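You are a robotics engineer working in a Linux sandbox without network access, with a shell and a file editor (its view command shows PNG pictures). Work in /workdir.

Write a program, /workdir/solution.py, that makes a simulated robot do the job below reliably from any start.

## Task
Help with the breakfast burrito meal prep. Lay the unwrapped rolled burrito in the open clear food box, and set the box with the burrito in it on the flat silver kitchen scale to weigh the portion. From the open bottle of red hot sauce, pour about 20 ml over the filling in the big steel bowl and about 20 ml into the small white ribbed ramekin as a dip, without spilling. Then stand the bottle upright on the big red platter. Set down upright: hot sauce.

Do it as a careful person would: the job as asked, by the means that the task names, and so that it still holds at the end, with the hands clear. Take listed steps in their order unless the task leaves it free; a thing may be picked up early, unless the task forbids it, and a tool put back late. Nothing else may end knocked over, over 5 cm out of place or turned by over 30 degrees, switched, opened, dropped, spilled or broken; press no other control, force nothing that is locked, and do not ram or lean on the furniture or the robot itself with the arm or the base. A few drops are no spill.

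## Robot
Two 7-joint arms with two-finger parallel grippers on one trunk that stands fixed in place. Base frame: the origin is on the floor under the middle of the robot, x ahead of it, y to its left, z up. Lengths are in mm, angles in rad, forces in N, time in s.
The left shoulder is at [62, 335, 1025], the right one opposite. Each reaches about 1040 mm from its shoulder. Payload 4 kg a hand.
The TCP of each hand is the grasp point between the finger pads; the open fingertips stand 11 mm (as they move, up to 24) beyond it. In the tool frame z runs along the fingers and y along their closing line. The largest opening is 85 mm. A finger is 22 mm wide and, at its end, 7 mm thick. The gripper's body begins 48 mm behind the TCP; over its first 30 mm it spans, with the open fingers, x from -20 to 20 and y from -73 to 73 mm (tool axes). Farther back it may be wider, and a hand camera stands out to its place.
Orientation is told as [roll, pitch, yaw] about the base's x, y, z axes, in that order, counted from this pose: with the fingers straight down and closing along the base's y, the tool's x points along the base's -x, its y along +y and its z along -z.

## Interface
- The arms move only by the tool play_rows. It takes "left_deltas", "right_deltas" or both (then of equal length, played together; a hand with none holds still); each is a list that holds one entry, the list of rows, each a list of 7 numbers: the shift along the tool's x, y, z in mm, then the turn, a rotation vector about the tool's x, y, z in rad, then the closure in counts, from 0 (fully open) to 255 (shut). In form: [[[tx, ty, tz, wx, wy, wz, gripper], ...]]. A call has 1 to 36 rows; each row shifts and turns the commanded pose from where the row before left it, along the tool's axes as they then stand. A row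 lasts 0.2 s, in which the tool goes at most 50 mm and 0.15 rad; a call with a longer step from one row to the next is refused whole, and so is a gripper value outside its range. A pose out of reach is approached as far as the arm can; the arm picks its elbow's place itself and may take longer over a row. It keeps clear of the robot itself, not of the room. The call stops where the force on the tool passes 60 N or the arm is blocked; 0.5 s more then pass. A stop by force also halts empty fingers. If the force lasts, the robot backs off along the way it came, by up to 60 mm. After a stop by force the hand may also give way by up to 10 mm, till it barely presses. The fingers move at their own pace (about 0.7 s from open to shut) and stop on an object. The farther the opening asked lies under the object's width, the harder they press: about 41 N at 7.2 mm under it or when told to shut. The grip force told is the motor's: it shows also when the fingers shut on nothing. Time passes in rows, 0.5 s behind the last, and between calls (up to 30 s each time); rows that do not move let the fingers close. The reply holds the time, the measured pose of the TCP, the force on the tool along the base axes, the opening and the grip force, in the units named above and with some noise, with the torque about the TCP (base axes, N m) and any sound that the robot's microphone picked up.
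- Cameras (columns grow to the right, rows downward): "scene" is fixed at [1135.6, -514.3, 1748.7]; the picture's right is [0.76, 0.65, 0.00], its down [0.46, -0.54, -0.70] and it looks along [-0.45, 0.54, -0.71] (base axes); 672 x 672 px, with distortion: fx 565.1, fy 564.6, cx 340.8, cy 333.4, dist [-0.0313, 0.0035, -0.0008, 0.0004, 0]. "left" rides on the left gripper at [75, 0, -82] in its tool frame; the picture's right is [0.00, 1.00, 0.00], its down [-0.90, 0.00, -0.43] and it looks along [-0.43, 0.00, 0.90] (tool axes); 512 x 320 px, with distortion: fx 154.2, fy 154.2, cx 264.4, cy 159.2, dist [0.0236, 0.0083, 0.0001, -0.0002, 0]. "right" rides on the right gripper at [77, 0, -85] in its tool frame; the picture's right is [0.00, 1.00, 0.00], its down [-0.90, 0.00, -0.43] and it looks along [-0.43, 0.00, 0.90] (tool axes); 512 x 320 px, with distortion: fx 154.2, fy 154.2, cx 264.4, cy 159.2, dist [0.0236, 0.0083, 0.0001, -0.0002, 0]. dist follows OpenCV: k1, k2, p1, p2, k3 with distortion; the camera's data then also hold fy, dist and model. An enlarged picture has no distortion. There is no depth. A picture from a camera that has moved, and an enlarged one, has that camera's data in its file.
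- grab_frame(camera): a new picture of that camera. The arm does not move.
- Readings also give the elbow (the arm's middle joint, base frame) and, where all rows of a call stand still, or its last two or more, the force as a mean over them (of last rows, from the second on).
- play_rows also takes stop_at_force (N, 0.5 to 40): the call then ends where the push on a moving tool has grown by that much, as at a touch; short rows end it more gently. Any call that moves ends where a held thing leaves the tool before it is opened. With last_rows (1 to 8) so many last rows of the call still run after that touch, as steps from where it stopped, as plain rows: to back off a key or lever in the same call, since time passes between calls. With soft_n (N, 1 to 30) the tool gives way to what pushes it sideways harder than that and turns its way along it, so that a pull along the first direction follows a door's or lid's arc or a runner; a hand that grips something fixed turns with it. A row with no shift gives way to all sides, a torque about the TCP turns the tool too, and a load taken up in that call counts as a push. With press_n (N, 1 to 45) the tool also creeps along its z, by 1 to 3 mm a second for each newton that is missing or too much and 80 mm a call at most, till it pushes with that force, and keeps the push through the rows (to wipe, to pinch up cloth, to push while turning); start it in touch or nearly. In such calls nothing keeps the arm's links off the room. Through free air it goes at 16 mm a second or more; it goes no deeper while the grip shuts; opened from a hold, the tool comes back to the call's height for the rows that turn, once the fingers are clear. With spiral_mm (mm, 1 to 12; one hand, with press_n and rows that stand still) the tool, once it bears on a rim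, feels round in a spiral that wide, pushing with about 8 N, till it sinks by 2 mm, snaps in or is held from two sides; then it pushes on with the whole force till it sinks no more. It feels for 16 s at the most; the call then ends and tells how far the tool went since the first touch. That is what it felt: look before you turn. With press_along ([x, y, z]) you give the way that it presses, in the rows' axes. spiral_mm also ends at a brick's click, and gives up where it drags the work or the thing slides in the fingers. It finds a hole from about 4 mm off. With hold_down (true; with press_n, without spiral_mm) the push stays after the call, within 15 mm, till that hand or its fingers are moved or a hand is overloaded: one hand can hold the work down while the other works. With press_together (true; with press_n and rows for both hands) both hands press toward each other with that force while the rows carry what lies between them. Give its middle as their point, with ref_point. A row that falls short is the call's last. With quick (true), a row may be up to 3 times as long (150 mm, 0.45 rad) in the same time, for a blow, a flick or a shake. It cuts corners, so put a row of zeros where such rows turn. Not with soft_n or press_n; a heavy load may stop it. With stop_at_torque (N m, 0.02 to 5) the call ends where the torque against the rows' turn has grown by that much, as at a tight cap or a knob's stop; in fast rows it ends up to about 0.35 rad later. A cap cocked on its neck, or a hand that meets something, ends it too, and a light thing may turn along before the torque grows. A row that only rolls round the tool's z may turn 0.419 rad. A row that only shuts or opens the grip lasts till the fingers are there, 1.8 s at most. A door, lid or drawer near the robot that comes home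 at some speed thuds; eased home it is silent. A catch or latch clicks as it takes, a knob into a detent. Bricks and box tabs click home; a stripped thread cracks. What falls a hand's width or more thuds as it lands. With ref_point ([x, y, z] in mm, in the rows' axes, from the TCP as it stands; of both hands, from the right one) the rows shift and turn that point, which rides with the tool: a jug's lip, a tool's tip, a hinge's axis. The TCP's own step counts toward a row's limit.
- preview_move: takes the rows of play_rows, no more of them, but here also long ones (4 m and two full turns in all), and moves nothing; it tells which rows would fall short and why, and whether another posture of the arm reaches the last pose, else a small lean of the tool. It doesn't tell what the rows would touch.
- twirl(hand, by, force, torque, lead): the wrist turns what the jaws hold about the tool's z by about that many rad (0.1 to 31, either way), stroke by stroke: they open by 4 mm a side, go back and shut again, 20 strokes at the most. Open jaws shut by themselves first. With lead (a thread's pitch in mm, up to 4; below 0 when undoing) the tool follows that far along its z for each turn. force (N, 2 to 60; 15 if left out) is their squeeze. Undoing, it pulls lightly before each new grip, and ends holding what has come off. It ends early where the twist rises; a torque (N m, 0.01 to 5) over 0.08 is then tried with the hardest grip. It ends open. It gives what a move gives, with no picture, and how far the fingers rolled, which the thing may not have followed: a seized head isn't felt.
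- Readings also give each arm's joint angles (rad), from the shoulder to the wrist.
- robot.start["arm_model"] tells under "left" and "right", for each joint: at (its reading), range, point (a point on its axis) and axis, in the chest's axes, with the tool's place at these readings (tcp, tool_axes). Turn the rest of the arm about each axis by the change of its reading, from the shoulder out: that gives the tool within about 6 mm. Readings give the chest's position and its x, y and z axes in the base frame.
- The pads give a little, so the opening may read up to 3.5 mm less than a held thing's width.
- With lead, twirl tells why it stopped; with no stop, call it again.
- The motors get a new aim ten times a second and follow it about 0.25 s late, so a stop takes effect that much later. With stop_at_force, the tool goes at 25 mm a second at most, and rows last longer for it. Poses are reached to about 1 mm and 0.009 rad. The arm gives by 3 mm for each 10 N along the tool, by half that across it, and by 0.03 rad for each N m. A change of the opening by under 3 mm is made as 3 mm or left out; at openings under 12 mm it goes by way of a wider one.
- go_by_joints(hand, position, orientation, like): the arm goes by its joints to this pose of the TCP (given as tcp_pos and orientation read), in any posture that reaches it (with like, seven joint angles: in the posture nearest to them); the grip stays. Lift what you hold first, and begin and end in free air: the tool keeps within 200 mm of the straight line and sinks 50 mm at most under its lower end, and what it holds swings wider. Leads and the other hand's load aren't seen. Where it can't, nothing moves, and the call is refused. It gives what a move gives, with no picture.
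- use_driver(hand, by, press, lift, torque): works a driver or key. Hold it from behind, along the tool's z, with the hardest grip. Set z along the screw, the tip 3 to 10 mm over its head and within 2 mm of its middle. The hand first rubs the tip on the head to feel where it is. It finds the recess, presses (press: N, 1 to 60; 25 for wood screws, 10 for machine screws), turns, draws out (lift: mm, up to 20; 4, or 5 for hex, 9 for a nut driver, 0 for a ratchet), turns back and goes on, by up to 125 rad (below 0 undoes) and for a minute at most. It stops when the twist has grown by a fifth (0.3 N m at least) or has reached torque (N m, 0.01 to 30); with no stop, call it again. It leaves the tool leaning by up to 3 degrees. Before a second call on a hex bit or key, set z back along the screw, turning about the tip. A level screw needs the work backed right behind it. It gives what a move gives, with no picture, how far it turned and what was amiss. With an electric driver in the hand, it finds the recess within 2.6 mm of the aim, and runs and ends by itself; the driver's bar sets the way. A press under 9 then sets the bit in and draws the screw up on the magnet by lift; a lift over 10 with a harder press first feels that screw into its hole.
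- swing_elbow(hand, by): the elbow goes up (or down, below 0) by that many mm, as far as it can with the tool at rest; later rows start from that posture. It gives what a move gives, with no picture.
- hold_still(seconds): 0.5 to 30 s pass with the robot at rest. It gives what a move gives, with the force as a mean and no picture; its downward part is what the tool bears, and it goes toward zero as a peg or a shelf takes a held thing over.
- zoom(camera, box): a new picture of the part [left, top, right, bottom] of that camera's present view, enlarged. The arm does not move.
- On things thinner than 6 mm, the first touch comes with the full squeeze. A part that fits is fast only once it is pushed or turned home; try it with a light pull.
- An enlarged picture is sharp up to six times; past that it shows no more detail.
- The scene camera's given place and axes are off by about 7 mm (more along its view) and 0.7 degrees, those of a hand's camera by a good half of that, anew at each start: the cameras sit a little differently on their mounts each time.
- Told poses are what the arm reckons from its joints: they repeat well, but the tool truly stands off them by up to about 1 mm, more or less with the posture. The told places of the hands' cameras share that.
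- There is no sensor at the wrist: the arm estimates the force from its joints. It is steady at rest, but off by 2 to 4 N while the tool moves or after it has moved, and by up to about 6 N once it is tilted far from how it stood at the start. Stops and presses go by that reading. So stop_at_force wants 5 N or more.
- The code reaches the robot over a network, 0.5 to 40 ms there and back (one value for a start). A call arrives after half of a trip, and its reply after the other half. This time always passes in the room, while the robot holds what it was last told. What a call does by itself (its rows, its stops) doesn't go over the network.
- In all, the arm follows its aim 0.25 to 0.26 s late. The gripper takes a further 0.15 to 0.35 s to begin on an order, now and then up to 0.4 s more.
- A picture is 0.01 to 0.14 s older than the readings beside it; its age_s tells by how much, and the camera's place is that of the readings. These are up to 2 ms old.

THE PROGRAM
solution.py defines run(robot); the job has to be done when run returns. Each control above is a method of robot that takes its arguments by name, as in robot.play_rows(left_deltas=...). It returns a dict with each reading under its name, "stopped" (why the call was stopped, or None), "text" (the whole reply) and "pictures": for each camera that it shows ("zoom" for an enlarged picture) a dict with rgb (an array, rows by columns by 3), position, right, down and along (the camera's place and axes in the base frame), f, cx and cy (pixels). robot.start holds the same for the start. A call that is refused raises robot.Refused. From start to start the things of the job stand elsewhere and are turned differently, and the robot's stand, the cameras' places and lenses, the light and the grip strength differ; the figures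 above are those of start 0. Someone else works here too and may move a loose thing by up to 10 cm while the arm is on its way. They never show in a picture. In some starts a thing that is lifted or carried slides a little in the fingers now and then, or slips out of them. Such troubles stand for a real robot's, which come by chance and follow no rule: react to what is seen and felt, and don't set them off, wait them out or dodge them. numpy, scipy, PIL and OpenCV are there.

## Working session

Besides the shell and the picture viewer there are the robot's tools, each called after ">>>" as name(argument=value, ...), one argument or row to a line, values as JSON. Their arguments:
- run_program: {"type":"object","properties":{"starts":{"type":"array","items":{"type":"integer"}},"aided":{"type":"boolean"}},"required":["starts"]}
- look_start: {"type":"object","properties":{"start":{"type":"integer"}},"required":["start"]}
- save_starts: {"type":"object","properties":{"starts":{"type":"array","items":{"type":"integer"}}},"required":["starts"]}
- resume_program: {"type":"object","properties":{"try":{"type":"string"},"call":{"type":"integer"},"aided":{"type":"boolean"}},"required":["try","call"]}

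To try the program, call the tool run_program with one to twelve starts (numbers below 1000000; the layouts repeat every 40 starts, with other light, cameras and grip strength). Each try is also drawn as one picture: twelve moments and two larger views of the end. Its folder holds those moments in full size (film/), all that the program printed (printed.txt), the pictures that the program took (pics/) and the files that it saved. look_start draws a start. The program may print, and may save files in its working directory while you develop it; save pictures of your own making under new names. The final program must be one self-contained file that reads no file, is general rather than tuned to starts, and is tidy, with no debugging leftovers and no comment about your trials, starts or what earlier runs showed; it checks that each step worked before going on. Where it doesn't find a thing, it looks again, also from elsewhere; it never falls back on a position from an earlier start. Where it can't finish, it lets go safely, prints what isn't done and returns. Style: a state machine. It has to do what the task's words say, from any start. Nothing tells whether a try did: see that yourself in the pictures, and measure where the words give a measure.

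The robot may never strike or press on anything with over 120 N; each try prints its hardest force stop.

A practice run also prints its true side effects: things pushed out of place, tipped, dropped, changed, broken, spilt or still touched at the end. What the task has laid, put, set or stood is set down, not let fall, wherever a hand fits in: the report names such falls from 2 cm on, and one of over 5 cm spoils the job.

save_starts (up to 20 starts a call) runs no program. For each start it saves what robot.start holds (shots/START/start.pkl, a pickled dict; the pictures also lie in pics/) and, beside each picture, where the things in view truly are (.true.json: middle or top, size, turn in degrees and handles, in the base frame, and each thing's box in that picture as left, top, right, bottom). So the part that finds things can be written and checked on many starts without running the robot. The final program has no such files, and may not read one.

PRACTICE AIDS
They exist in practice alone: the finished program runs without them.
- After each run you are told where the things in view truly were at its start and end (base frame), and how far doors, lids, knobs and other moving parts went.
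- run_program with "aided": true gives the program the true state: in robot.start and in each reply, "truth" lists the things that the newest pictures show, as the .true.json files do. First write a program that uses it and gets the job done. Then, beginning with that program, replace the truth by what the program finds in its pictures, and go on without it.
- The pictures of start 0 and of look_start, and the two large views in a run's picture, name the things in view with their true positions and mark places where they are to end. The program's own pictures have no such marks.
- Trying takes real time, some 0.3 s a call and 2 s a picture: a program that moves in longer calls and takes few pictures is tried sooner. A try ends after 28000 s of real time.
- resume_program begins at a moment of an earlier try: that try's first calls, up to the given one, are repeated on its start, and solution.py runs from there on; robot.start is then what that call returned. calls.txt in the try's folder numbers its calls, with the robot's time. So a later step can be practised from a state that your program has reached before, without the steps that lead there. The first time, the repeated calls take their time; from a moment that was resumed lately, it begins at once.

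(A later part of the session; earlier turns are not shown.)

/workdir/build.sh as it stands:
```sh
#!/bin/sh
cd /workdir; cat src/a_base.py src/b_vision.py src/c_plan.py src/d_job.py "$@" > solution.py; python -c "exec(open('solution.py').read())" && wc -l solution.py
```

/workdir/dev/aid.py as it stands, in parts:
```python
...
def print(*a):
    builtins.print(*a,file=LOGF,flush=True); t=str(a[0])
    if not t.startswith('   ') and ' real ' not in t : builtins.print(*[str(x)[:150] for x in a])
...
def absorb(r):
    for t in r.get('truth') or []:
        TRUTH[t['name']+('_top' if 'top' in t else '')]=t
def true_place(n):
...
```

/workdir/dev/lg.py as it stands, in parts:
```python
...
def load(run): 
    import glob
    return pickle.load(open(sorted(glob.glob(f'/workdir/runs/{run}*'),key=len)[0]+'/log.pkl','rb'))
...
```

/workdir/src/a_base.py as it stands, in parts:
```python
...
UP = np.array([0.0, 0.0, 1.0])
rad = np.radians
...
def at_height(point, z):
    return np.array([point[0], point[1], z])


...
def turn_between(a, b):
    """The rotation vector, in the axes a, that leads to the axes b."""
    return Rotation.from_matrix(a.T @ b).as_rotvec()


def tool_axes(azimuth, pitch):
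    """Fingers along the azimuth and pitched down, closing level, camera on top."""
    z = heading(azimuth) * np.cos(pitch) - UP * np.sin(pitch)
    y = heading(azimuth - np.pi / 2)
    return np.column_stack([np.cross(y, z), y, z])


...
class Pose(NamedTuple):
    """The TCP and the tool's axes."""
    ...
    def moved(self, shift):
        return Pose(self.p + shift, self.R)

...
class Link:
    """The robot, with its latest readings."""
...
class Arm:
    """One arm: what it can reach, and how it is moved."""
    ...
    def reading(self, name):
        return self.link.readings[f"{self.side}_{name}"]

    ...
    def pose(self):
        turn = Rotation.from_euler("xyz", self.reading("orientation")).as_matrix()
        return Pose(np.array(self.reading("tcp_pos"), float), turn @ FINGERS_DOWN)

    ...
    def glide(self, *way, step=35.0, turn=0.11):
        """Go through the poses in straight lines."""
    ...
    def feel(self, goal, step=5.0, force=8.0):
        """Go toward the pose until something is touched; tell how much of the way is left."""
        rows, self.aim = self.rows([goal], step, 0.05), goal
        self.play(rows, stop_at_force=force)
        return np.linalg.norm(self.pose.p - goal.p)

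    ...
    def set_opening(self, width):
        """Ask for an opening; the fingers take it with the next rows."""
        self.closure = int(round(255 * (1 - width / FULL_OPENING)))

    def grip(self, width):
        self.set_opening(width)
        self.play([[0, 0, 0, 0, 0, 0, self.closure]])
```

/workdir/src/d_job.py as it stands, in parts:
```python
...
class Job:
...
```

>>> run_program(
  starts=[2,10,11,13,14,15,16,17],
  aided=true,
)

```text
start 2: the program ran to its end; ended at 386 s after 212 calls; force stops 0; side effects: none; picture: runs/018_start2/film.png
truly, at the start (base frame, mm): rolled burrito middle [593.0, -420.0, 932.0]; food box top [844.0, -284.0, 914.0], turned -28.0 degrees; food box middle [844.0, -284.0, 940.0], turned -28.0 degrees; kitchen scale pan top [677.0, -168.0, 928.0], turned -135.0 degrees; hot sauce bottle middle [296.0, -597.0, 1001.0], turned 174.0 degrees; steel mixing bowl middle [599.0, -750.0, 963.0], turned 135.0 degrees; ramekin middle [880.0, -528.0, 933.0], turned -48.0 degrees; red platter top [456.0, -412.0, 914.0], turned 135.0 degrees; red platter middle [470.0, -398.0, 922.0], turned 135.0 degrees; lid middle [226.0, -552.0, 919.0], turned 135.0 degrees; kitchen scale tare button middle [565.0, -134.0, 929.0], slid to -0.0 (shut 0.0, open 2.0)
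truly, at the end (base frame, mm): rolled burrito middle [670.0, -166.0, 947.0]; food box top [677.0, -165.0, 932.0], turned -45.0 degrees; food box middle [677.0, -165.0, 958.0], turned -45.0 degrees; kitchen scale pan top [677.0, -168.0, 928.0], turned -135.0 degrees; hot sauce bottle middle [308.0, -590.0, 1001.0], turned -173.0 degrees; steel mixing bowl middle [599.0, -750.0, 963.0], turned 135.0 degrees; ramekin middle [880.0, -528.0, 933.0], turned -48.0 degrees; red platter top [456.0, -412.0, 914.0], turned 135.0 degrees; wrapped burrito middle [175.0, -756.0, 953.0]; wrapped burrito middle [201.0, -747.0, 924.0]; serving spoon middle [560.0, -735.0, 1002.0], turned -21.0 degrees; lid middle [226.0, -552.0, 919.0], turned 135.0 degrees; wrapped burrito middle [149.0, -764.0, 926.0]; freezer bag middle [118.0, -761.0, 927.0]; red platter middle [470.0, -398.0, 922.0], turned 135.0 degrees; cling film sheet middle [332.0, -964.0, 910.0], its own corners [[554.0, -925.0, 910.0], [371.0, -741.0, 910.0], [109.0, -1003.0, 910.0], [293.0, -1186.0, 910.0]], 100% lying open
truly, parts that move: kitchen scale tare button slides from 0 (shut) to 2 (open) mm: -0 at the start, -0 to -0 on the way, -0 at the end; island right drawer slides from 0 (shut) to 360 (open) mm: 0 at the start, 0 to 0 on the way, 0 at the end; carton flap turns from 48 (shut) to -35 (open) degrees: 0 at the start, 0 to 0 on the way, 0 at the end
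POUR: the right arm stopped: stopped in row 5 (right hand): the held thing left the tool; the commanded pose is now the measured one
TAKE_BOTTLE: the bottle has slid in the fingers
GAUGE bowl 66.0 aside 75 right
POUR: the bowl is no longer in sight
POUR: the bowl is no longer in sight
Not done: pour sauce over the filling; pour sauce into the ramekin; stand the bottle on the platter

start 10: the program ran to its end; ended at 136 s after 66 calls; force stops 0; side effects: food box was dropped, not set down; food box was let fall 14 cm into its place; picture: runs/018_start10/film.png
truly, at the start (base frame, mm): rolled burrito middle [766.0, 172.0, 932.0]; food box top [856.0, 452.0, 914.0], turned 118.0 degrees; food box middle [856.0, 452.0, 940.0], turned 118.0 degrees; kitchen scale pan top [648.0, 410.0, 928.0], turned -90.0 degrees; hot sauce bottle middle [681.0, -209.0, 1001.0], turned 153.0 degrees; steel mixing bowl middle [1004.0, -57.0, 963.0], turned 180.0 degrees; ramekin middle [948.0, 233.0, 933.0], turned -173.0 degrees; red platter top [664.0, 81.0, 914.0], turned 180.0 degrees; lid middle [600.0, -180.0, 919.0], turned 180.0 degrees; kitchen scale tare button middle [544.0, 355.0, 929.0], slid to -0.0 (shut 0.0, open 2.0)
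truly, at the end (base frame, mm): rolled burrito middle [675.0, 142.0, 935.0]; food box top [685.0, 133.0, 918.0], turned 95.0 degrees; food box middle [685.0, 133.0, 944.0], turned 95.0 degrees; kitchen scale pan top [648.0, 410.0, 928.0], turned -90.0 degrees; hot sauce bottle middle [681.0, -209.0, 1001.0], turned 153.0 degrees; steel mixing bowl middle [1004.0, -57.0, 963.0], turned 180.0 degrees; ramekin middle [948.0, 233.0, 933.0], turned -173.0 degrees; red platter top [664.0, 81.0, 914.0], turned 180.0 degrees
truly, parts that move: kitchen scale tare button slides from 0 (shut) to 2 (open) mm: -0 at the start, -0 to -0 on the way, -0 at the end
LAY_BURRITO: the burrito is not seen in the box
TAKE_BURRITO: found no way to grip the burrito
TAKE_BURRITO: found no way to grip the burrito
TAKE_BURRITO: found no way to grip the burrito
Not done: lay the burrito in the box; set the box on the scale; pour sauce over the filling; pour sauce into the ramekin; stand the bottle on the plat

start 11: the program ran to its end; ended at 130 s after 67 calls; force stops 0; side effects: food box was dropped, not set down; food box was let fall 17 cm into its place; picture: runs/018_start11/film.png
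truly, at the start (base frame, mm): rolled burrito middle [716.0, 172.0, 932.0]; food box middle [841.0, 474.0, 940.0], turned -138.0 degrees; kitchen scale pan top [598.0, 410.0, 928.0], turned -90.0 degrees; hot sauce bottle middle [678.0, -207.0, 1001.0], turned -14.0 degrees; steel mixing bowl middle [954.0, -57.0, 963.0], turned 180.0 degrees; ramekin middle [946.0, 277.0, 933.0], turned -177.0 degrees; red platter top [614.0, 81.0, 914.0], turned 180.0 degrees; lid middle [550.0, -180.0, 919.0], turned 180.0 degrees; kitchen scale tare button middle [494.0, 355.0, 929.0], slid to -0.0 (shut 0.0, open 2.0); red platter middle [614.0, 101.0, 922.0], turned 180.0 degrees
truly, at the end (base frame, mm): rolled burrito middle [580.0, 167.0, 942.0]; food box top [592.0, 168.0, 920.0], turned 160.0 degrees; food box middle [593.0, 168.0, 946.0], turned 160.0 degrees; kitchen scale pan top [598.0, 410.0, 928.0], turned -90.0 degrees; hot sauce bottle middle [678.0, -207.0, 1001.0], turned -14.0 degrees; steel mixing bowl middle [954.0, -57.0, 963.0], turned 180.0 degrees; ramekin middle [946.0, 277.0, 933.0], turned -177.0 degrees; red platter top [614.0, 81.0, 914.0], turned 180.0 degrees
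truly, parts that move: kitchen scale tare button slides from 0 (shut) to 2 (open) mm: -0 at the start, -0 to -0 on the way, -0 at the end
LAY_BURRITO: the burrito is not seen in the box
TAKE_BURRITO: found no way to grip the burrito
TAKE_BURRITO: found no way to grip the burrito
TAKE_BURRITO: found no way to grip the burrito
Not done: lay the burrito in the box; set the box on the scale; pour sauce over the filling; pour sauce into the ramekin; stand the bottle on the plat

start 13: the program ran to its end; ended at 364 s after 202 calls; force stops 0; side effects: none; picture: runs/018_start13/film.png
truly, at the start (base frame, mm): rolled burrito middle [716.0, 122.0, 932.0]; food box top [858.0, 391.0, 914.0], turned 28.0 degrees; food box middle [858.0, 391.0, 940.0], turned 28.0 degrees; kitchen scale pan top [598.0, 360.0, 928.0], turned -90.0 degrees; hot sauce bottle middle [638.0, -201.0, 1001.0], turned -39.0 degrees; steel mixing bowl middle [954.0, -107.0, 963.0], turned 180.0 degrees; ramekin middle [898.0, 194.0, 933.0], turned 86.0 degrees; red platter top [614.0, 31.0, 914.0], turned 180.0 degrees; kitchen scale tare button middle [494.0, 305.0, 929.0], slid to -0.0 (shut 0.0, open 2.0); lid middle [550.0, -230.0, 919.0], turned 180.0 degrees; red platter middle [614.0, 51.0, 922.0], turned 180.0 degrees; kitchen scale middle [580.0, 360.0, 919.0], turned -90.0 degrees
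truly, at the end (base frame, mm): rolled burrito middle [597.0, 356.0, 947.0]; food box top [600.0, 355.0, 932.0], turned 0.0 degrees; food box middle [600.0, 355.0, 958.0], turned 0.0 degrees; kitchen scale pan top [598.0, 360.0, 928.0], turned -90.0 degrees; hot sauce bottle middle [644.0, -210.0, 1001.0], turned -28.0 degrees; steel mixing bowl middle [954.0, -107.0, 963.0], turned 180.0 degrees; ramekin middle [898.0, 194.0, 933.0], turned 86.0 degrees; red platter top [614.0, 31.0, 914.0], turned 180.0 degrees
truly, parts that move: kitchen scale tare button slides from 0 (shut) to 2 (open) mm: -0 at the start, -0 to -0 on the way, -0 at the end
LAY_BURRITO: the burrito is not seen in the box
GAUGE bowl 74.8 aside -75 left
POUR: the bowl is no longer in sight
POUR: the bowl is no longer in sight
POUR: the bowl is no longer in sight
Not done: pour sauce over the filling; pour sauce into the ramekin; stand the bottle on the platter

start 14: the program ran to its end; ended at 151 s after 77 calls; force stops 0; side effects: food box was dropped, not set down; food box was let fall 17 cm into its place; picture: runs/018_start14/film.png
truly, at the start (base frame, mm): rolled burrito middle [561.0, 451.0, 932.0]; food box top [481.0, 821.0, 914.0], turned -67.0 degrees; food box middle [481.0, 821.0, 940.0], turned -67.0 degrees; kitchen scale pan top [310.0, 536.0, 928.0], turned -45.0 degrees; hot sauce bottle middle [766.0, 132.0, 1001.0], turned 23.0 degrees; steel mixing bowl middle [891.0, 458.0, 963.0], turned -135.0 degrees; ramekin middle [700.0, 762.0, 933.0], turned 122.0 degrees; red platter top [554.0, 315.0, 914.0], turned -135.0 degrees; kitchen scale tare button middle [275.0, 424.0, 929.0], slid to -0.0 (shut 0.0, open 2.0); kitchen scale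 middle [297.0, 523.0, 919.0], turned -45.0 degrees; red platter middle [539.0, 329.0, 922.0], turned -135.0 degrees; lid middle [693.0, 85.0, 919.0], turned -135.0 degrees
truly, at the end (base frame, mm): rolled burrito middle [526.0, 245.0, 936.0]; food box top [518.0, 253.0, 920.0], turned -172.0 degrees; food box middle [518.0, 254.0, 947.0], turned -172.0 degrees; kitchen scale pan top [310.0, 536.0, 928.0], turned -45.0 degrees; hot sauce bottle middle [766.0, 132.0, 1001.0], turned 23.0 degrees; steel mixing bowl middle [891.0, 458.0, 963.0], turned -135.0 degrees; ramekin middle [700.0, 762.0, 933.0], turned 122.0 degrees; red platter top [554.0, 315.0, 914.0], turned -135.0 degrees; kitchen scale middle [297.0, 523.0, 919.0], turned -45.0 degrees; kitchen scale tare button middle [275.0, 424.0, 929.0], slid to -0.0 (shut 0.0, open 2.0)
truly, parts that move: kitchen scale tare button slides from 0 (shut) to 2 (open) mm: -0 at the start, -0 to -0 on the way, -0 at the end
TAKE_BOX: the fingers met something on the way to the box
LAY_BURRITO: the burrito is not seen in the box
TAKE_BURRITO: found no way to grip the burrito
TAKE_BURRITO: found no way to grip the burrito
Not done: lay the burrito in the box; set the box on the scale; pour sauce over the filling; pour sauce into the ramekin; stand the bottle on the plat

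start 15: the program ran to its end; ended at 171 s after 87 calls; force stops 0; side effects: food box was dropped, not set down; food box was let fall 17 cm into its place; picture: runs/018_start15/film.png
truly, at the start (base frame, mm): rolled burrito middle [716.0, 172.0, 932.0]; food box top [882.0, 530.0, 914.0], turned -48.0 degrees; food box middle [882.0, 530.0, 940.0], turned -48.0 degrees; kitchen scale pan top [598.0, 410.0, 928.0], turned -90.0 degrees; hot sauce bottle middle [717.0, -212.0, 1001.0], turned -85.0 degrees; steel mixing bowl middle [954.0, -57.0, 963.0], turned 180.0 degrees; ramekin middle [873.0, 377.0, 933.0], turned 92.0 degrees; red platter top [614.0, 81.0, 914.0], turned 180.0 degrees; kitchen scale tare button middle [494.0, 355.0, 929.0], slid to -0.0 (shut 0.0, open 2.0); lid middle [550.0, -180.0, 919.0], turned 180.0 degrees; red platter middle [614.0, 101.0, 922.0], turned 180.0 degrees
truly, at the end (base frame, mm): rolled burrito middle [551.0, 113.0, 933.0]; food box top [558.0, 117.0, 918.0], turned -85.0 degrees; food box middle [558.0, 117.0, 944.0], turned -85.0 degrees; kitchen scale pan top [598.0, 410.0, 928.0], turned -90.0 degrees; hot sauce bottle middle [717.0, -212.0, 1001.0], turned -85.0 degrees; steel mixing bowl middle [954.0, -57.0, 963.0], turned 180.0 degrees; ramekin middle [873.0, 377.0, 933.0], turned 92.0 degrees; red platter top [615.0, 81.0, 914.0], turned -180.0 degrees
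truly, parts that move: kitchen scale tare button slides from 0 (shut) to 2 (open) mm: -0 at the start, -0 to -0 on the way, -0 at the end; island right drawer slides from 0 (shut) to 360 (open) mm: 0 at the start, 0 to 0 on the way, 0 at the end
LAY_BURRITO: the burrito met something on its way into the box
LAY_BURRITO: the burrito is not seen in the box
TAKE_BURRITO: found no way to grip the burrito
TAKE_BURRITO: found no way to grip the burrito
Not done: lay the burrito in the box; set the box on the scale; pour sauce over the filling; pour sauce into the ramekin; stand the bottle on the plat

start 16: the program ran to its end; ended at 220 s after 116 calls; force stops 0; side effects: food box is still touched; burrito is still touched; picture: runs/018_start16/film.png
truly, at the start (base frame, mm): rolled burrito middle [766.0, 72.0, 932.0]; food box top [953.0, 327.0, 914.0], turned 133.0 degrees; food box middle [953.0, 327.0, 940.0], turned 133.0 degrees; kitchen scale pan top [648.0, 310.0, 928.0], turned -90.0 degrees; hot sauce bottle middle [730.0, -259.0, 1001.0], turned 37.0 degrees; steel mixing bowl middle [1004.0, -157.0, 963.0], turned 180.0 degrees; ramekin middle [927.0, 138.0, 933.0], turned 25.0 degrees; red platter top [664.0, -19.0, 914.0], turned 180.0 degrees; kitchen scale tare button middle [544.0, 255.0, 929.0], slid to -0.0 (shut 0.0, open 2.0); lid middle [600.0, -280.0, 919.0], turned 180.0 degrees
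truly, at the end (base frame, mm): rolled burrito middle [288.0, 664.0, 1194.0]; food box middle [288.0, 658.0, 1204.0], turned -122.0 degrees; kitchen scale pan top [648.0, 310.0, 928.0], turned -90.0 degrees; hot sauce bottle middle [730.0, -259.0, 1001.0], turned 37.0 degrees; steel mixing bowl middle [1004.0, -157.0, 963.0], turned 180.0 degrees; ramekin middle [927.0, 138.0, 933.0], turned 25.0 degrees; red platter top [664.0, -19.0, 914.0], turned 180.0 degrees
truly, parts that move: kitchen scale tare button slides from 0 (shut) to 2 (open) mm: -0 at the start, -0 to -0 on the way, -0 at the end; island right drawer slides from 0 (shut) to 360 (open) mm: 0 at the start, 0 to 0 on the way, 0 at the end
STAGE_BOX: the box is not in the fingers
LAY_BURRITO: the burrito is not seen in the box
TAKE_BOX: the burrito is not in the box
TAKE_BURRITO: found no way to grip the burrito
Not done: lay the burrito in the box; set the box on the scale; pour sauce over the filling; pour sauce into the ramekin; stand the bottle on the plat

start 17: the program ran to its end; ended at 141 s after 73 calls; force stops 0; side effects: food box was dropped, not set down; food box doesn't lie flat; food box was let fall 15 cm into its place; picture: runs/018_start17/film.png
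truly, at the start (base frame, mm): rolled burrito middle [716.0, 122.0, 932.0]; food box top [887.0, 481.0, 914.0], turned 161.0 degrees; food box middle [887.0, 481.0, 940.0], turned 161.0 degrees; kitchen scale pan top [598.0, 360.0, 928.0], turned -90.0 degrees; hot sauce bottle middle [642.0, -263.0, 1001.0], turned -138.0 degrees; steel mixing bowl middle [954.0, -107.0, 963.0], turned 180.0 degrees; ramekin middle [880.0, 150.0, 933.0], turned 180.0 degrees; red platter top [614.0, 31.0, 914.0], turned 180.0 degrees; kitchen scale tare button middle [494.0, 305.0, 929.0], slid to -0.0 (shut 0.0, open 2.0); lid middle [550.0, -230.0, 919.0], turned 180.0 degrees; red platter middle [614.0, 51.0, 922.0], turned 180.0 degrees; kitchen scale middle [580.0, 360.0, 919.0], turned -90.0 degrees
truly, at the end (base frame, mm): rolled burrito middle [508.0, 87.0, 942.0]; food box top [492.0, 89.0, 929.0], turned 137.0 degrees; food box middle [495.0, 88.0, 955.0], turned 137.0 degrees; kitchen scale pan top [598.0, 360.0, 928.0], turned -90.0 degrees; hot sauce bottle middle [642.0, -263.0, 1001.0], turned -138.0 degrees; steel mixing bowl middle [954.0, -107.0, 963.0], turned 180.0 degrees; ramekin middle [880.0, 150.0, 933.0], turned 180.0 degrees; red platter top [614.0, 31.0, 914.0], turned -180.0 degrees
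truly, parts that move: kitchen scale tare button slides from 0 (shut) to 2 (open) mm: -0 at the start, -0 to -0 on the way, -0 at the end; island right drawer slides from 0 (shut) to 360 (open) mm: 0 at the start, 0 to 0 on the way, 0 at the end; island middle top drawer slides from 0 (shut) to 360 (open) mm: 0 at the start, 0 to 0 on the way, 0 at the end
LAY_BURRITO: the burrito is not seen in the box
TAKE_BURRITO: the left arm fell short of its aim
TAKE_BURRITO: the left arm fell short of its aim
TAKE_BURRITO: found no way to grip the burrito
Not done: lay the burrito in the box; set the box on the scale; pour sauce over the filling; pour sauce into the ramekin; stand the bottle on the plat
```

```bash
cd /workdir; cat > dev/rel.py <<'E'
import pickle,glob,sys,numpy as np
for r in sorted(glob.glob('/workdir/runs/%s*'%sys.argv[1])):
    try: L=pickle.load(open(r+'/log.pkl','rb'))
    except Exception as e: continue
    S=[d for d in L if d['tag']=='sight']
    for i,d in enumerate(S):
        if d['load']=='burrito' and i+1<len(S) and S[i+1]['load']!='burrito':
            s=d['side']; a=d['read']; b=S[i+1]['read']; t=d['truth']; u=S[i+1]['truth']
            print(r[14:],'held w',a[s+'_width'],'F',a[s+'_gripper_force'],'pitch %.0f'%(90-np.degrees(abs(a[s+'_orientation'][1]))),'hang %.1f'%(a[s+'_tcp_pos'][2]-t['rolled burrito']['centre'][2]),'| after w',b[s+'_width'],'z %.1f'%(b[s+'_tcp_pos'][2]-110-914),'box',np.array(u['food box']['centre'])-t['food box']['centre'],u['food box']['yaw']-t['food box']['yaw'],'burr-box',np.array(u['rolled burrito']['centre'])-u['food box']['centre'])
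E
python dev/rel.py 018; for s in 2 13 14 15 16; do echo "== $s"; grep -v "neck\|lead" runs/018_start$s/log.txt | cut -c1-260 | awk 'NR>6'; done
```

```text
018_start10 held w 38.8 F 3.0 pitch 65 hang 20.4 | after w 48.4 z 51.1 box [  3.   0. 105.] 0.0 burr-box [  7.  -9. -11.]
018_start11 held w 38.5 F 4.0 pitch 72 hang 19.1 | after w 47.5 z 49.9 box [  2.   4. 104.] 0.0 burr-box [  7.   3. -10.]
018_start13 held w 37.5 F 3.8 pitch 72 hang 21.5 | after w 48.0 z 50.3 box [ -1.  -4. 104.] 0.0 burr-box [  6.   4. -11.]
018_start14 held w 37.6 F 3.9 pitch 72 hang 16.4 | after w 48.0 z 46.9 box [  2.  -2. 104.] 0.0 burr-box [  6.   6. -11.]
018_start15 held w 38.0 F 3.2 pitch 72 hang 19.9 | after w 85.3 z 113.5 box [0. 0. 0.] 0.0 burr-box [132.  69. -12.]
018_start15 held w 37.7 F 4.2 pitch 72 hang 18.3 | after w 48.1 z 48.2 box [ -1.  -1. 103.] 0.0 burr-box [  4.  -7. -11.]
018_start16 held w 41.0 F 1.7 pitch 65 hang 18.8 | after w 48.0 z 48.2 box [  4.  -1. 105.] 1.0 burr-box [ 0. -6. -9.]
018_start17 held w 39.6 F 3.1 pitch 72 hang 18.9 | after w 47.5 z 49.1 box [  1.  -1. 104.] 0.0 burr-box [  8.   1. -11.]
018_start2 held w 39.2 F 3.3 pitch 72 hang 19.2 | after w 48.3 z 48.7 box [2. 4. 0.] 0.0 burr-box [ -7.  -2. -11.]
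== 2
   sight t63.6 box True score 0.43 err [0. 5. 0.] 1.0
   sight t66.9 box True score 0.60 err [1. 2. 0.] 3.0
STAGE_BOX t74.7 real 285 right [-0.16, 0.89, -0.65, 0.91, 0.82, 1.03, -0.9]
   sight t87.4 box True score 0.92 err [0.1 1.4 0. ] 1.0
TAKE_BURRITO t87.4 real 311 right [-1.08, -0.33, -0.48, 2.2, -0.42, 0.75, 0.27]
   sight t90.4 burrito True score 0.74 err [-2.  5.  0.] 2.3
   sight t95.8 burrito True score 0.86 err [-1.  3.  0.] 2.3
LAY_BURRITO t105.1 real 364 right [-0.57, 0.69, -0.46, 1.21, -0.03, 1.33, 1.69]
   sight t111.6 box True score 0.62 err [2.1 3.4 0. ] -3.0
   sight t122.0 box True score 0.75 err [-4.9  2.4  0. ] 0.0
   sight t122.0 burrito True score 0.77 err [ 5.1 -2.6 -1. ] 1.5
TAKE_BOX t122.0 real 436 right [-0.43, -0.02, -0.33, 1.84, 0.17, 1.05, -0.58]
   sight t126.2 scale True score 0.83 err [-4.3  3.3  0. ] 1.0
   sight t129.9 box True score 0.90 err [0.1 2.4 0. ] 1.0
   sight t129.9 burrito True score 0.77 err [ 2.1 -0.6 -1. ] 0.5
   sight t133.5 box True score 0.92 err [0.1 2.4 0. ] 0.0
WEIGH_BOX t141.7 real 484 right [-0.43, 0.04, -0.06, 2.0, -0.1, 0.88, -0.14]
   sight t145.8 scale True score 0.78 err [-0.3  1.3  0. ] 1.0
   stop t150.3 stopped in row 8 (right hand): the force on the tool changed by as much as was asked; the commanded pose now lies on the row's line, as far along as the tool got [] off aim [-0.7  0.7  5.5] F [0.3, -0.7, 0.8] w 7.2
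   sight t153.6 box True score 0.70 err [4.9 0.5 0. ] 0.0
TAKE_BOTTLE t153.6 real 516 right [0.21, 0.53, -0.18, 1.06, 0.22, 1.37, -1.16]
   sight t157.4 ramekin True score 0.88 err [-6.  4.  0.] 0.0
   sight t160.3 bowl True score 0.80 err [3. 4. 0.] 1.0
   sight t163.3 bottle True score 0.11 err [0. 3. 0.] 0.0
   sight t168.4 bottle True score 0.10 err [0. 2. 0.] 0.0
   sight t170.8 bottle True score 0.14 err [-1.  3.  0.] 0.0
POUR t178.9 real 573 right [0.65, -1.55, 1.37, 2.1, 0.4, 0.86, 1.1]
   stop t181.2 stopped in row 5 (right hand): the held thing left the tool; the commanded pose is now the measured one [] off aim [-150.2  246.3  -26.1] F [-0.2, 0.1, -0.2] w 34.7
POUR: the right arm stopped: stopped in row 5 (right hand): the held thing left the tool; the commanded pose is now the measured one
RECOVER t181.2 real 579 right [0.66, -1.42, 1.21, 2.03, 0.27, 0.92, 1.02]
TAKE_BOTTLE t184.8 real 584 right [0.56, -1.45, 1.15, 1.88, 0.22, 1.16, 1.05]
   sight t189.2 ramekin True score 0.89 err [-6.  4.  0.] 0.0
   sight t192.0 bowl True score 0.81 err [3. 4. 0.] 1.0
   sight t196.9 bottle True score 0.13 err [1.7 3.1 0. ] 0.0
   joints t210.1 right [ 231.5 -622.9 1200. ]
   sight t211.6 bottle True score 0.09 err [-0.3  2.1  0. ] 0.0
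   sight t213.9 bottle True score 0.15 err [-0.3  4.1  0. ] 0.0
TAKE_BOTTLE: the bottle has slid in the fingers
RECOVER t222.4 real 657 right [-1.69, 0.61, -0.02, 2.07, -1.02, 1.54, 2.73]
TAKE_BOTTLE t236.4 real 686 right [-1.8, 0.61, 0.04, 1.94, -0.9, 1.7, 2.69]
   sight t241.3 ramekin True score 0.89 err [-5.  4.  0.] 0.0
   sight t244.3 bowl True score 0.81 err [3. 4. 0.] 1.0
   sight t247.5 bottle True score 0.13 err [0.7 3.1 0. ] 0.0
   joints t259.8 right [ 230.6 -621.  1200. ]
   sight t261.3 bottle True score 0.10 err [-0.3  2.1  0. ] 0.0
   sight t263.9 bottle True score 0.15 err [-0.3  4.1  0. ] 0.0
POUR t271.9 real 764 right [-1.7, 0.6, -0.03, 2.08, -1.01, 1.53, 2.73]
   sight t280.0 bowl True score 0.58 err [-3.  2.  0.] 1.0
GAUGE bowl 66.0 aside 75 right
   sight t291.7 bowl False score 0.09 err [-46. -94.   0.] 1.0
POUR: the bowl is no longer in sight
RECOVER t297.5 real 869 right [-0.22, 0.66, 1.44, 2.03, -2.17, 1.24, 1.95]
   stop t310.2 stopped in row 35 (right hand): the force on the tool changed by as much as was asked; the commanded pose now lies on the row's line, as far along as the tool got [] off aim [1.3 1.3 5.5] F [-1.4, 1.0, 1.6] w 44.0
TAKE_BOTTLE t313.9 real 908 right [-1.74, 0.65, 0.13, 1.95, -0.91, 1.71, 2.75]
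   sight t319.1 ramekin True score 0.89 err [-6.  5.  0.] 0.0
   sight t321.9 bowl True score 0.80 err [2. 4. 0.] 1.0
   sight t325.1 bottle True score 0.14 err [0.7 2.1 0. ] 0.0
   joints t336.5 right [ 232.8 -618.7 1200. ]
   sight t338.0 bottle True score 0.10 err [0.7 1.1 0. ] 0.0
   sight t340.5 bottle True score 0.15 err [-2.3  2.1  0. ] 0.0
POUR t348.4 real 979 right [-1.69, 0.6, -0.03, 2.08, -1.02, 1.53, 2.73]
   sight t356.2 bowl True score 0.57 err [-3.  1.  0.] 1.0
   sight t359.6 bowl False score 0.08 err [-39. -51.   0.] 1.0
POUR: the bowl is no longer in sight
FINISH t365.1 real 1043 right [-0.28, 0.55, 1.26, 2.03, -2.16, 1.1, 2.05]
   stop t377.4 stopped in row 34 (right hand): the force on the tool changed by as much as was asked; the commanded pose now lies on the row's line, as far along as the tool got [] off aim [ 2.3 -0.2  7.9] F [-0.4, 1.5, 3.1] w 44.0
Not done: pour sauce over the filling; pour sauce into the ramekin; stand the bottle on the platter
== 13
   sight t66.1 box True score 0.55 err [-1. -3.  0.] 1.0
   sight t69.1 box True score 0.48 err [ 0. -3.  0.] 1.0
STAGE_BOX t77.2 real 284 left [-0.16, 0.87, -0.22, 0.83, 0.36, 0.95, -0.62]
   sight t89.7 box True score 0.88 err [-1.  -1.1  0. ] 0.0
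TAKE_BURRITO t89.7 real 309 left [-0.02, 0.32, -0.58, 1.65, 0.28, 0.69, -0.42]
   sight t92.5 burrito True score 0.80 err [-5.  3.  0.] 1.6
   sight t96.1 burrito True score 0.85 err [-2.  2.  0.] 0.6
LAY_BURRITO t106.5 real 360 left [-0.03, 0.87, -0.65, 0.92, 0.34, 1.19, 0.48]
   sight t109.7 box True score 0.59 err [ 0.  -3.1  0. ] 2.0
   sight t120.7 box False score 0.40 err [  -1.    -2.1 -103. ] 2.0
LAY_BURRITO: the burrito is not seen in the box
RECOVER t120.7 real 417 left [0.34, 0.56, -0.41, 1.1, 0.36, 1.24, -0.5]
TAKE_BURRITO t120.7 real 417 left [0.34, 0.56, -0.41, 1.1, 0.36, 1.24, -0.5]
   stop t123.8  ['heard: thud'] off aim [-0.2 -0.1  0.3] F [-1.9, 0.9, 0.4] w 84.9
   sight t123.8 burrito True score 0.78 err [-8.   2.9 -1. ] 0.8
TAKE_BOX t123.8 real 428 left [0.0, -0.06, -0.46, 1.87, -0.09, 0.59, 0.09]
   sight t127.1 scale True score 0.90 err [-2. -2.  0.] 0.0
   sight t130.7 box True score 0.89 err [ 1.  -1.1  0. ] 0.0
   sight t130.7 burrito True score 0.81 err [-7.   1.9 -1. ] -0.2
   sight t134.7 box True score 0.85 err [ 1.  -4.1  0. ] 2.0
WEIGH_BOX t142.8 real 478 left [0.19, 0.59, -0.43, 1.27, 0.21, 1.09, -0.4]
   sight t146.7 scale True score 0.82 err [ 3. -2.  0.] 0.0
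   sight t155.0 box True score 0.79 err [ 1. -4.  0.] 1.0
TAKE_BOTTLE t155.0 real 507 left [-0.48, 0.42, -0.38, 1.28, 0.0, 1.28, 0.13]
   sight t158.7 ramekin True score 0.91 err [-6. -1.  0.] 0.0
   sight t161.4 bowl True score 0.74 err [0. 2. 0.] 4.0
   sight t164.4 bottle True score 0.10 err [-2. -1.  0.] 0.0
   joints t170.9 left [ 582.8 -152.8 1200. ]
   sight t172.4 bottle True score 0.11 err [-1. -1.  0.] 0.0
   sight t174.8 bottle True score 0.11 err [ 0. -2.  0.] 0.0
POUR t183.1 real 562 left [0.73, 0.75, -0.02, 1.7, -0.01, -0.63, 0.02]
   sight t190.2 bowl True score 0.64 err [-9. 18.  0.] 4.0
GAUGE bowl 74.8 aside -75 left
   sight t202.4 bowl False score 0.22 err [1. 4. 0.] 4.0
POUR: the bowl is no longer in sight
RECOVER t208.1 real 659 left [0.44, 0.72, 0.15, 1.26, -0.06, -0.15, -0.04]
TAKE_BOTTLE t224.2 real 692 left [0.72, 0.66, -0.03, 1.96, 0.0, -0.78, 0.02]
   joints t230.3 left [ 762.8  214.3 1200. ]
   sight t231.7 ramekin True score 0.90 err [-6. -1.  0.] 0.0
   sight t234.4 bowl True score 0.73 err [-1.  2.  0.] 4.0
   sight t237.5 bottle True score 0.09 err [-2. -1.  0.] 0.0
   joints t244.9 left [ 583.8 -154.8 1200. ]
   sight t246.4 bottle True score 0.09 err [ 0. -2.  0.] 0.0
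   sight t248.8 bottle True score 0.13 err [ 1. -2.  0.] 0.0
POUR t257.2 real 756 left [0.75, 0.76, 0.01, 1.69, 0.0, -0.62, -0.01]
   sight t264.4 bowl True score 0.60 err [-3. 14.  0.] 4.0
   sight t268.0 bowl False score 0.25 err [10. 14.  0.] 4.0
POUR: the bowl is no longer in sight
RECOVER t273.6 real 812 left [0.44, 0.74, 0.16, 1.24, -0.06, -0.13, -0.05]
TAKE_BOTTLE t290.4 real 845 left [0.73, 0.66, -0.03, 1.94, -0.01, -0.78, 0.03]
   joints t296.7 left [ 762.8  214.3 1200. ]
   sight t298.0 ramekin True score 0.90 err [-5. -1.  0.] 0.0
   sight t300.7 bowl True score 0.74 err [0. 2. 0.] 2.0
   sight t303.8 bottle True score 0.08 err [-1. -1.  0.] 0.0
   joints t310.4 left [ 584.8 -155.8 1200. ]
   sight t312.0 bottle True score 0.09 err [ 0. -1.  0.] 0.0
   sight t314.4 bottle True score 0.12 err [ 2. -4.  0.] 0.0
POUR t322.7 real 908 left [0.74, 0.76, -0.02, 1.69, -0.01, -0.62, 0.02]
   sight t330.0 bowl True score 0.60 err [-12.  13.   0.] 2.0
   sight t333.4 bowl False score 0.24 err [1. 4. 0.] 2.0
POUR: the bowl is no longer in sight
FINISH t339.1 real 966 left [0.45, 0.72, 0.17, 1.27, -0.06, -0.15, -0.06]
   joints t364.0 left [ 289.4  657.7 1230. ]
Not done: pour sauce over the filling; pour sauce into the ramekin; stand the bottle on the platter
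== 14
   sight t61.8 box True score 0.68 err [2. 2. 0.] 0.0
   sight t66.1 box True score 0.65 err [0. 1. 0.] -1.0
   stop t70.9 stopped in row 11 (left hand): the force on the tool changed by as much as was asked; the commanded pose now lies on the row's line, as far along as the tool got [] off aim [ 4.1 -4.5 10.6] F [-4.2, -0.6, 1.2] w 40.4
TAKE_BOX: the fingers met something on the way to the box
RECOVER t72.4 real 262 left [-0.13, 0.75, 1.22, 1.29, -0.57, 1.2, -0.74]
TAKE_BOX t72.4 real 262 left [-0.13, 0.75, 1.22, 1.29, -0.57, 1.2, -0.74]
   sight t77.5 burrito True score 0.83 err [-3.  0.  0.] 0.9
   sight t79.7 platter True score 0.93 err [ 2.1 -2.1  0. ] 0.0
   sight t83.5 box True score 0.65 err [3. 0. 0.] 0.0
   sight t88.0 box True score 0.59 err [0. 2. 0.] -1.0
STAGE_BOX t96.5 real 317 left [2.15, -0.7, 2.57, 1.18, 0.74, 1.25, -1.62]
   sight t110.1 box True score 0.86 err [ 2.3 -0.5  0. ] 0.0
TAKE_BURRITO t110.1 real 347 left [1.7, -0.25, 1.58, 1.86, 0.32, 0.93, -0.5]
   sight t113.0 burrito True score 0.84 err [-4.  1.  0.] 0.9
   sight t116.4 burrito True score 0.83 err [-3.  1.  0.] 0.9
LAY_BURRITO t126.6 real 397 left [1.98, -0.72, 1.78, 1.73, 0.82, 1.02, -0.29]
   sight t129.3 box True score 0.64 err [ 5.3 -0.5  0. ] 3.0
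   sight t140.2 box False score 0.35 err [   0.3    5.5 -103. ] -5.0
LAY_BURRITO: the burrito is not seen in the box
RECOVER t140.2 real 448 left [2.3, -0.38, 1.84, 1.65, 0.61, 1.2, -0.88]
TAKE_BURRITO t140.2 real 448 left [2.3, -0.38, 1.84, 1.65, 0.61, 1.2, -0.88]
   sight t144.3 burrito True score 0.73 err [-3.7 -4.5 -5. ] 1.3
TAKE_BURRITO: found no way to grip the burrito
RECOVER t144.3 real 463 left [1.26, -0.63, 0.49, 2.14, 0.85, 1.1, -0.96]
TAKE_BURRITO t144.3 real 463 left [1.26, -0.63, 0.49, 2.14, 0.85, 1.1, -0.96]
   sight t146.2 burrito True score 0.73 err [-3.7 -2.5 -4. ] -1.4
TAKE_BURRITO: found no way to grip the burrito
FINISH t146.2 real 470 left [1.35, -0.61, 0.48, 2.14, 0.82, 1.06, -0.91]
Not done: lay the burrito in the box; set the box on the scale; pour sauce over the filling; pour sauce into the ramekin; stand the bottle on the platter
== 15
   sight t65.3 box True score 0.69 err [ 7. -4.  0.] 0.0
   sight t68.7 box True score 0.52 err [ 8. -5.  0.] -1.0
STAGE_BOX t78.6 real 296 left [-0.26, 0.87, -0.05, 0.91, 0.4, 0.72, -0.74]
   sight t92.1 box True score 0.84 err [ 0.1 -3.8  0. ] 0.0
TAKE_BURRITO t92.1 real 326 left [-0.56, 0.17, -0.85, 2.0, 0.08, 0.32, -0.08]
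   sight t94.6 burrito True score 0.82 err [-2.  1.  0.] 1.6
   sight t98.3 burrito True score 0.84 err [-1.  0.  0.] 0.6
LAY_BURRITO t108.9 real 383 left [-0.18, 0.9, -0.82, 0.95, 0.47, 1.22, 0.47]
   sight t112.2 box True score 0.53 err [ 4.1 -4.8  0. ] -4.0
   stop t116.7 stopped in row 9 (left hand): the force on the tool changed by as much as was asked; the commanded pose now lies on the row's line, as far along as the tool got [] off aim [ 3.2  1.1 30. ] F [-0.5, -1.4, -0.7] w 38.0
LAY_BURRITO: the burrito met something on its way into the box
RECOVER t118.4 real 422 left [-0.18, 0.84, -1.08, 1.04, 0.44, 1.44, 1.04]
TAKE_BURRITO t129.2 real 465 left [-0.22, 0.83, -0.84, 0.96, 0.43, 1.28, 0.5]
   sight t132.4 burrito True score 0.80 err [-3.  1.  0.] 1.3
   sight t136.1 burrito True score 0.81 err [-4.  3.  0.] 2.3
LAY_BURRITO t145.6 real 516 left [-0.18, 0.87, -0.81, 1.0, 0.47, 1.18, 0.41]
   sight t149.1 box True score 0.54 err [-0.9 -4.8  0. ] 4.0
   sight t159.6 box True score 0.44 err [   9.1   28.2 -102. ] 5.0
   sight t159.6 burrito False score 0.35 err [  31.1    6.2 -104. ] -11.7
LAY_BURRITO: the burrito is not seen in the box
RECOVER t159.6 real 571 left [-0.17, 0.76, -1.05, 1.01, 0.39, 1.47, 0.92]
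TAKE_BURRITO t159.6 real 571 left [-0.17, 0.76, -1.05, 1.01, 0.39, 1.47, 0.92]
   stop t164.4  ['heard: thud'] off aim [-0.3 -0.7  0.4] F [-0.5, -1.6, 0.2] w 84.7
   sight t164.4 burrito True score 0.66 err [ 0.1 -6.8 -1. ] -3.1
TAKE_BURRITO: found no way to grip the burrito
RECOVER t164.4 real 585 left [-0.93, -0.35, -0.93, 1.95, -0.74, 0.8, 0.72]
TAKE_BURRITO t164.4 real 585 left [-0.93, -0.35, -0.93, 1.95, -0.74, 0.8, 0.72]
   sight t166.1 burrito True score 0.77 err [-2.9  8.2 -1. ] -0.1
TAKE_BURRITO: found no way to grip the burrito
FINISH t166.1 real 590 left [-0.81, -0.43, -0.75, 2.01, -0.78, 0.87, 0.78]
Not done: lay the burrito in the box; set the box on the scale; pour sauce over the filling; pour sauce into the ramekin; stand the bottle on the platter
== 16
   sight t65.9 box True score 0.59 err [ 1. -5.  0.] 3.0
   sight t69.7 box True score 0.55 err [1. 0. 0.] 1.0
   sight t71.8 box True score 0.55 err [ 2. -2.  0.] 1.0
STAGE_BOX t79.9 real 291 left [0.15, 0.9, 0.01, 0.86, 0.6, 0.92, -1.21]
STAGE_BOX: the box is not in the fingers
RECOVER t84.8 real 302 left [0.45, 0.4, -0.14, 1.75, 0.79, 0.45, -1.23]
TAKE_BOX t88.0 real 309 left [0.43, 0.24, -0.21, 1.78, 0.67, 0.58, -1.13]
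   sight t90.2 burrito True score 0.81 err [-3.  2.  0.] 1.2
   sight t92.6 platter True score 0.90 err [ 1. -1.  0.] 0.0
   sight t94.2 box True score 0.90 err [ 1.9 -0.8  0. ] 0.0
   sight t97.4 box True score 0.85 err [-1.1 -1.8  0. ] 0.0
STAGE_BOX t105.4 real 351 left [0.16, 0.59, -0.46, 1.32, 0.38, 0.94, -0.65]
   sight t114.2 box True score 0.87 err [-0.9 -1.6  0. ] 0.0
TAKE_BURRITO t114.2 real 372 left [0.14, 0.46, -0.48, 1.35, 0.33, 1.04, -0.69]
   sight t117.1 burrito True score 0.81 err [-3.  2.  0.] 1.2
   sight t120.6 burrito True score 0.86 err [-1.  1.  0.] 1.2
LAY_BURRITO t129.3 real 417 left [0.03, 0.98, -0.7, 0.75, 0.38, 1.15, 0.45]
   sight t132.4 box True score 0.53 err [ 3.1 -3.6  0. ] -3.0
   sight t143.4 box False score 0.40 err [   3.1   -1.6 -105. ] -1.0
LAY_BURRITO: the burrito is not seen in the box
RECOVER t143.4 real 476 left [0.07, 0.89, -0.92, 0.7, 0.31, 1.5, 0.98]
TAKE_BURRITO t143.4 real 476 left [0.07, 0.89, -0.92, 0.7, 0.31, 1.5, 0.98]
   sight t147.6 burrito True score 0.55 err [ 108.1  -63.6 -174. ] -69.3
TAKE_BOX t147.6 real 493 left [-0.26, 0.08, -0.83, 1.78, 0.12, 0.59, -0.1]
   sight t150.8 scale True score 0.62 err [-1.  0.  0.] 0.0
   sight t154.7 box False score 0.34 err [   9.1  -10.6 -145. ] -7.0
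   sight t157.9 box False score 0.31 err [  78.1  136.4 -147. ] 2.0
   joints t168.5 left [ 591.7  127.  1200. ]
   sight t169.9 box False score 0.36 err [ -64.9 -117.6 -148. ] -1.0
   sight t203.8 box False score 0.28 err [  15.   -1. -150.] -5.0
   sight t209.3 box True score 0.44 err [ 427. -264. -152.] -48.0
   sight t209.3 burrito False score 0.12 err [ 390. -299. -180.] -49.3
TAKE_BOX: the burrito is not in the box
RECOVER t209.3 real 707 left [0.55, 0.97, -0.49, 0.31, 0.47, 1.16, -0.08]
TAKE_BURRITO t209.3 real 707 left [0.55, 0.97, -0.49, 0.31, 0.47, 1.16, -0.08]
   sight t213.8 burrito True score 0.55 err [ 112.1  -63.6 -175. ] -68.7
TAKE_BURRITO: found no way to grip the burrito
FINISH t213.8 real 721 left [-0.1, 0.07, -0.66, 1.76, 0.08, 0.58, -0.06]
Not done: lay the burrito in the box; set the box on the scale; pour sauce over the filling; pour sauce into the ramekin; stand the bottle on the platter
```

```bash
cd /workdir && cat > dev/e2.py <<'E'

def run(robot):
    absorb(robot.start); JOB[0]=j=Job.__new__(Job); j.link=link=Link(robot); j.arm=arm=Arm(link,'right')
    def look():
        absorb(robot.grab_frame(camera='right')); return true_place('box')
    box=look(); z0=box.p[2]
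    def over(pitch):
        b=look(); return min((Pose(at_height(b.p,914),tool_axes(b.yaw+w,rad(pitch))) for w in (0,np.pi)),key=lambda p:np.linalg.norm(turn_between(p.R,arm.aim.R)))
    arm.set_opening(38); arm.glide(arm.aim.moved(UP*30))
    for pitch,hs in ((72,(47,50,53,56,62)),(58,(52,56))):
        p=over(pitch); arm.set_opening(38); arm.glide(p.moved(UP*125)); 
        for h in hs:
            out=[]
            for w in np.array((44,45.5,47,48.5,50))+max(0,h-53)*.4:
                arm.glide(p.moved(UP*h)); arm.grip(w); a=arm.reading('width'); z=arm.pose.p[2]-914
                arm.glide(p.moved(UP*(h+12))); up=look().p[2]-z0; out.append('%.1f:%d'%(a,up)); arm.glide(p.moved(UP*h)); arm.grip(38)
                if up>3: break
            print('pitch',pitch,'h %.1f'%z,*out)
        arm.glide(p.moved(UP*125))
    for off in (5,8,11):
        p=over(72); q=p.moved(off*p.R[:,1]); arm.glide(q.moved(UP*100)); left=arm.feel(q.moved(UP*50),force=6); b=look()
        print('off',off,'left %.1f'%left,'box moved',b.p-p.p); arm.glide(q.moved(UP*100))
E
./build.sh dev/aid.py dev/e2.py
```

```text
1588 solution.py
```

>>> resume_program(
  try="016_start2",
  call=38,
  aided=true,
)

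```text
start 2: the program ran to its end; ended at 203 s after 137 calls; force stops 0; side effects: none; picture: runs/019_start2/film.png
truly, at the start (base frame, mm): rolled burrito middle [593.0, -420.0, 932.0]; food box top [844.0, -284.0, 914.0], turned -28.0 degrees; food box middle [844.0, -284.0, 940.0], turned -28.0 degrees; kitchen scale pan top [677.0, -168.0, 928.0], turned -135.0 degrees; hot sauce bottle middle [296.0, -597.0, 1001.0], turned 174.0 degrees; steel mixing bowl middle [599.0, -750.0, 963.0], turned 135.0 degrees; ramekin middle [880.0, -528.0, 933.0], turned -48.0 degrees; red platter top [456.0, -412.0, 914.0], turned 135.0 degrees; red platter middle [470.0, -398.0, 922.0], turned 135.0 degrees; lid middle [226.0, -552.0, 919.0], turned 135.0 degrees; kitchen scale tare button middle [565.0, -134.0, 929.0], slid to -0.0 (shut 0.0, open 2.0)
truly, at the end (base frame, mm): rolled burrito middle [593.0, -420.0, 932.0]; food box top [433.0, -413.0, 918.0], turned -30.0 degrees; food box middle [433.0, -413.0, 944.0], turned -30.0 degrees; kitchen scale pan top [677.0, -168.0, 928.0], turned -135.0 degrees; hot sauce bottle middle [296.0, -597.0, 1001.0], turned 174.0 degrees; steel mixing bowl middle [599.0, -750.0, 963.0], turned 135.0 degrees; ramekin middle [880.0, -528.0, 933.0], turned -48.0 degrees; red platter top [456.0, -412.0, 914.0], turned 135.0 degrees; red platter middle [470.0, -398.0, 922.0], turned 135.0 degrees; lid middle [226.0, -552.0, 919.0], turned 135.0 degrees; kitchen scale tare button middle [565.0, -134.0, 929.0], slid to -0.0 (shut 0.0, open 2.0); serving spoon middle [560.0, -735.0, 1002.0], turned -21.0 degrees; kitchen scale middle [665.0, -156.0, 919.0], turned -135.0 degrees; wrapped burrito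 middle [201.0, -747.0, 924.0]; wrapped burrito middle [175.0, -756.0, 953.0]
truly, parts that move: kitchen scale tare button slides from 0 (shut) to 2 (open) mm: -0 at the start, -0 to -0 on the way, -0 at the end
pitch 72 h 46.6 44.5:0 45.1:12
pitch 72 h 50.2 44.0:0 45.6:0 46.7:12
pitch 72 h 53.0 44.0:0 45.6:0 46.1:12
pitch 72 h 56.3 46.1:0 46.7:0 47.7:12
pitch 72 h 62.1 47.7:0 48.8:12
pitch 58 h 52.3 43.5:0 45.6:0 46.7:11
pitch 58 h 56.2 45.6:0 46.4:0 47.7:12
off 5 left 0.5 box moved [1. 0. 0.]
off 8 left 0.9 box moved [2. 4. 0.]
off 11 left 28.4 box moved [0. 0. 0.]
```

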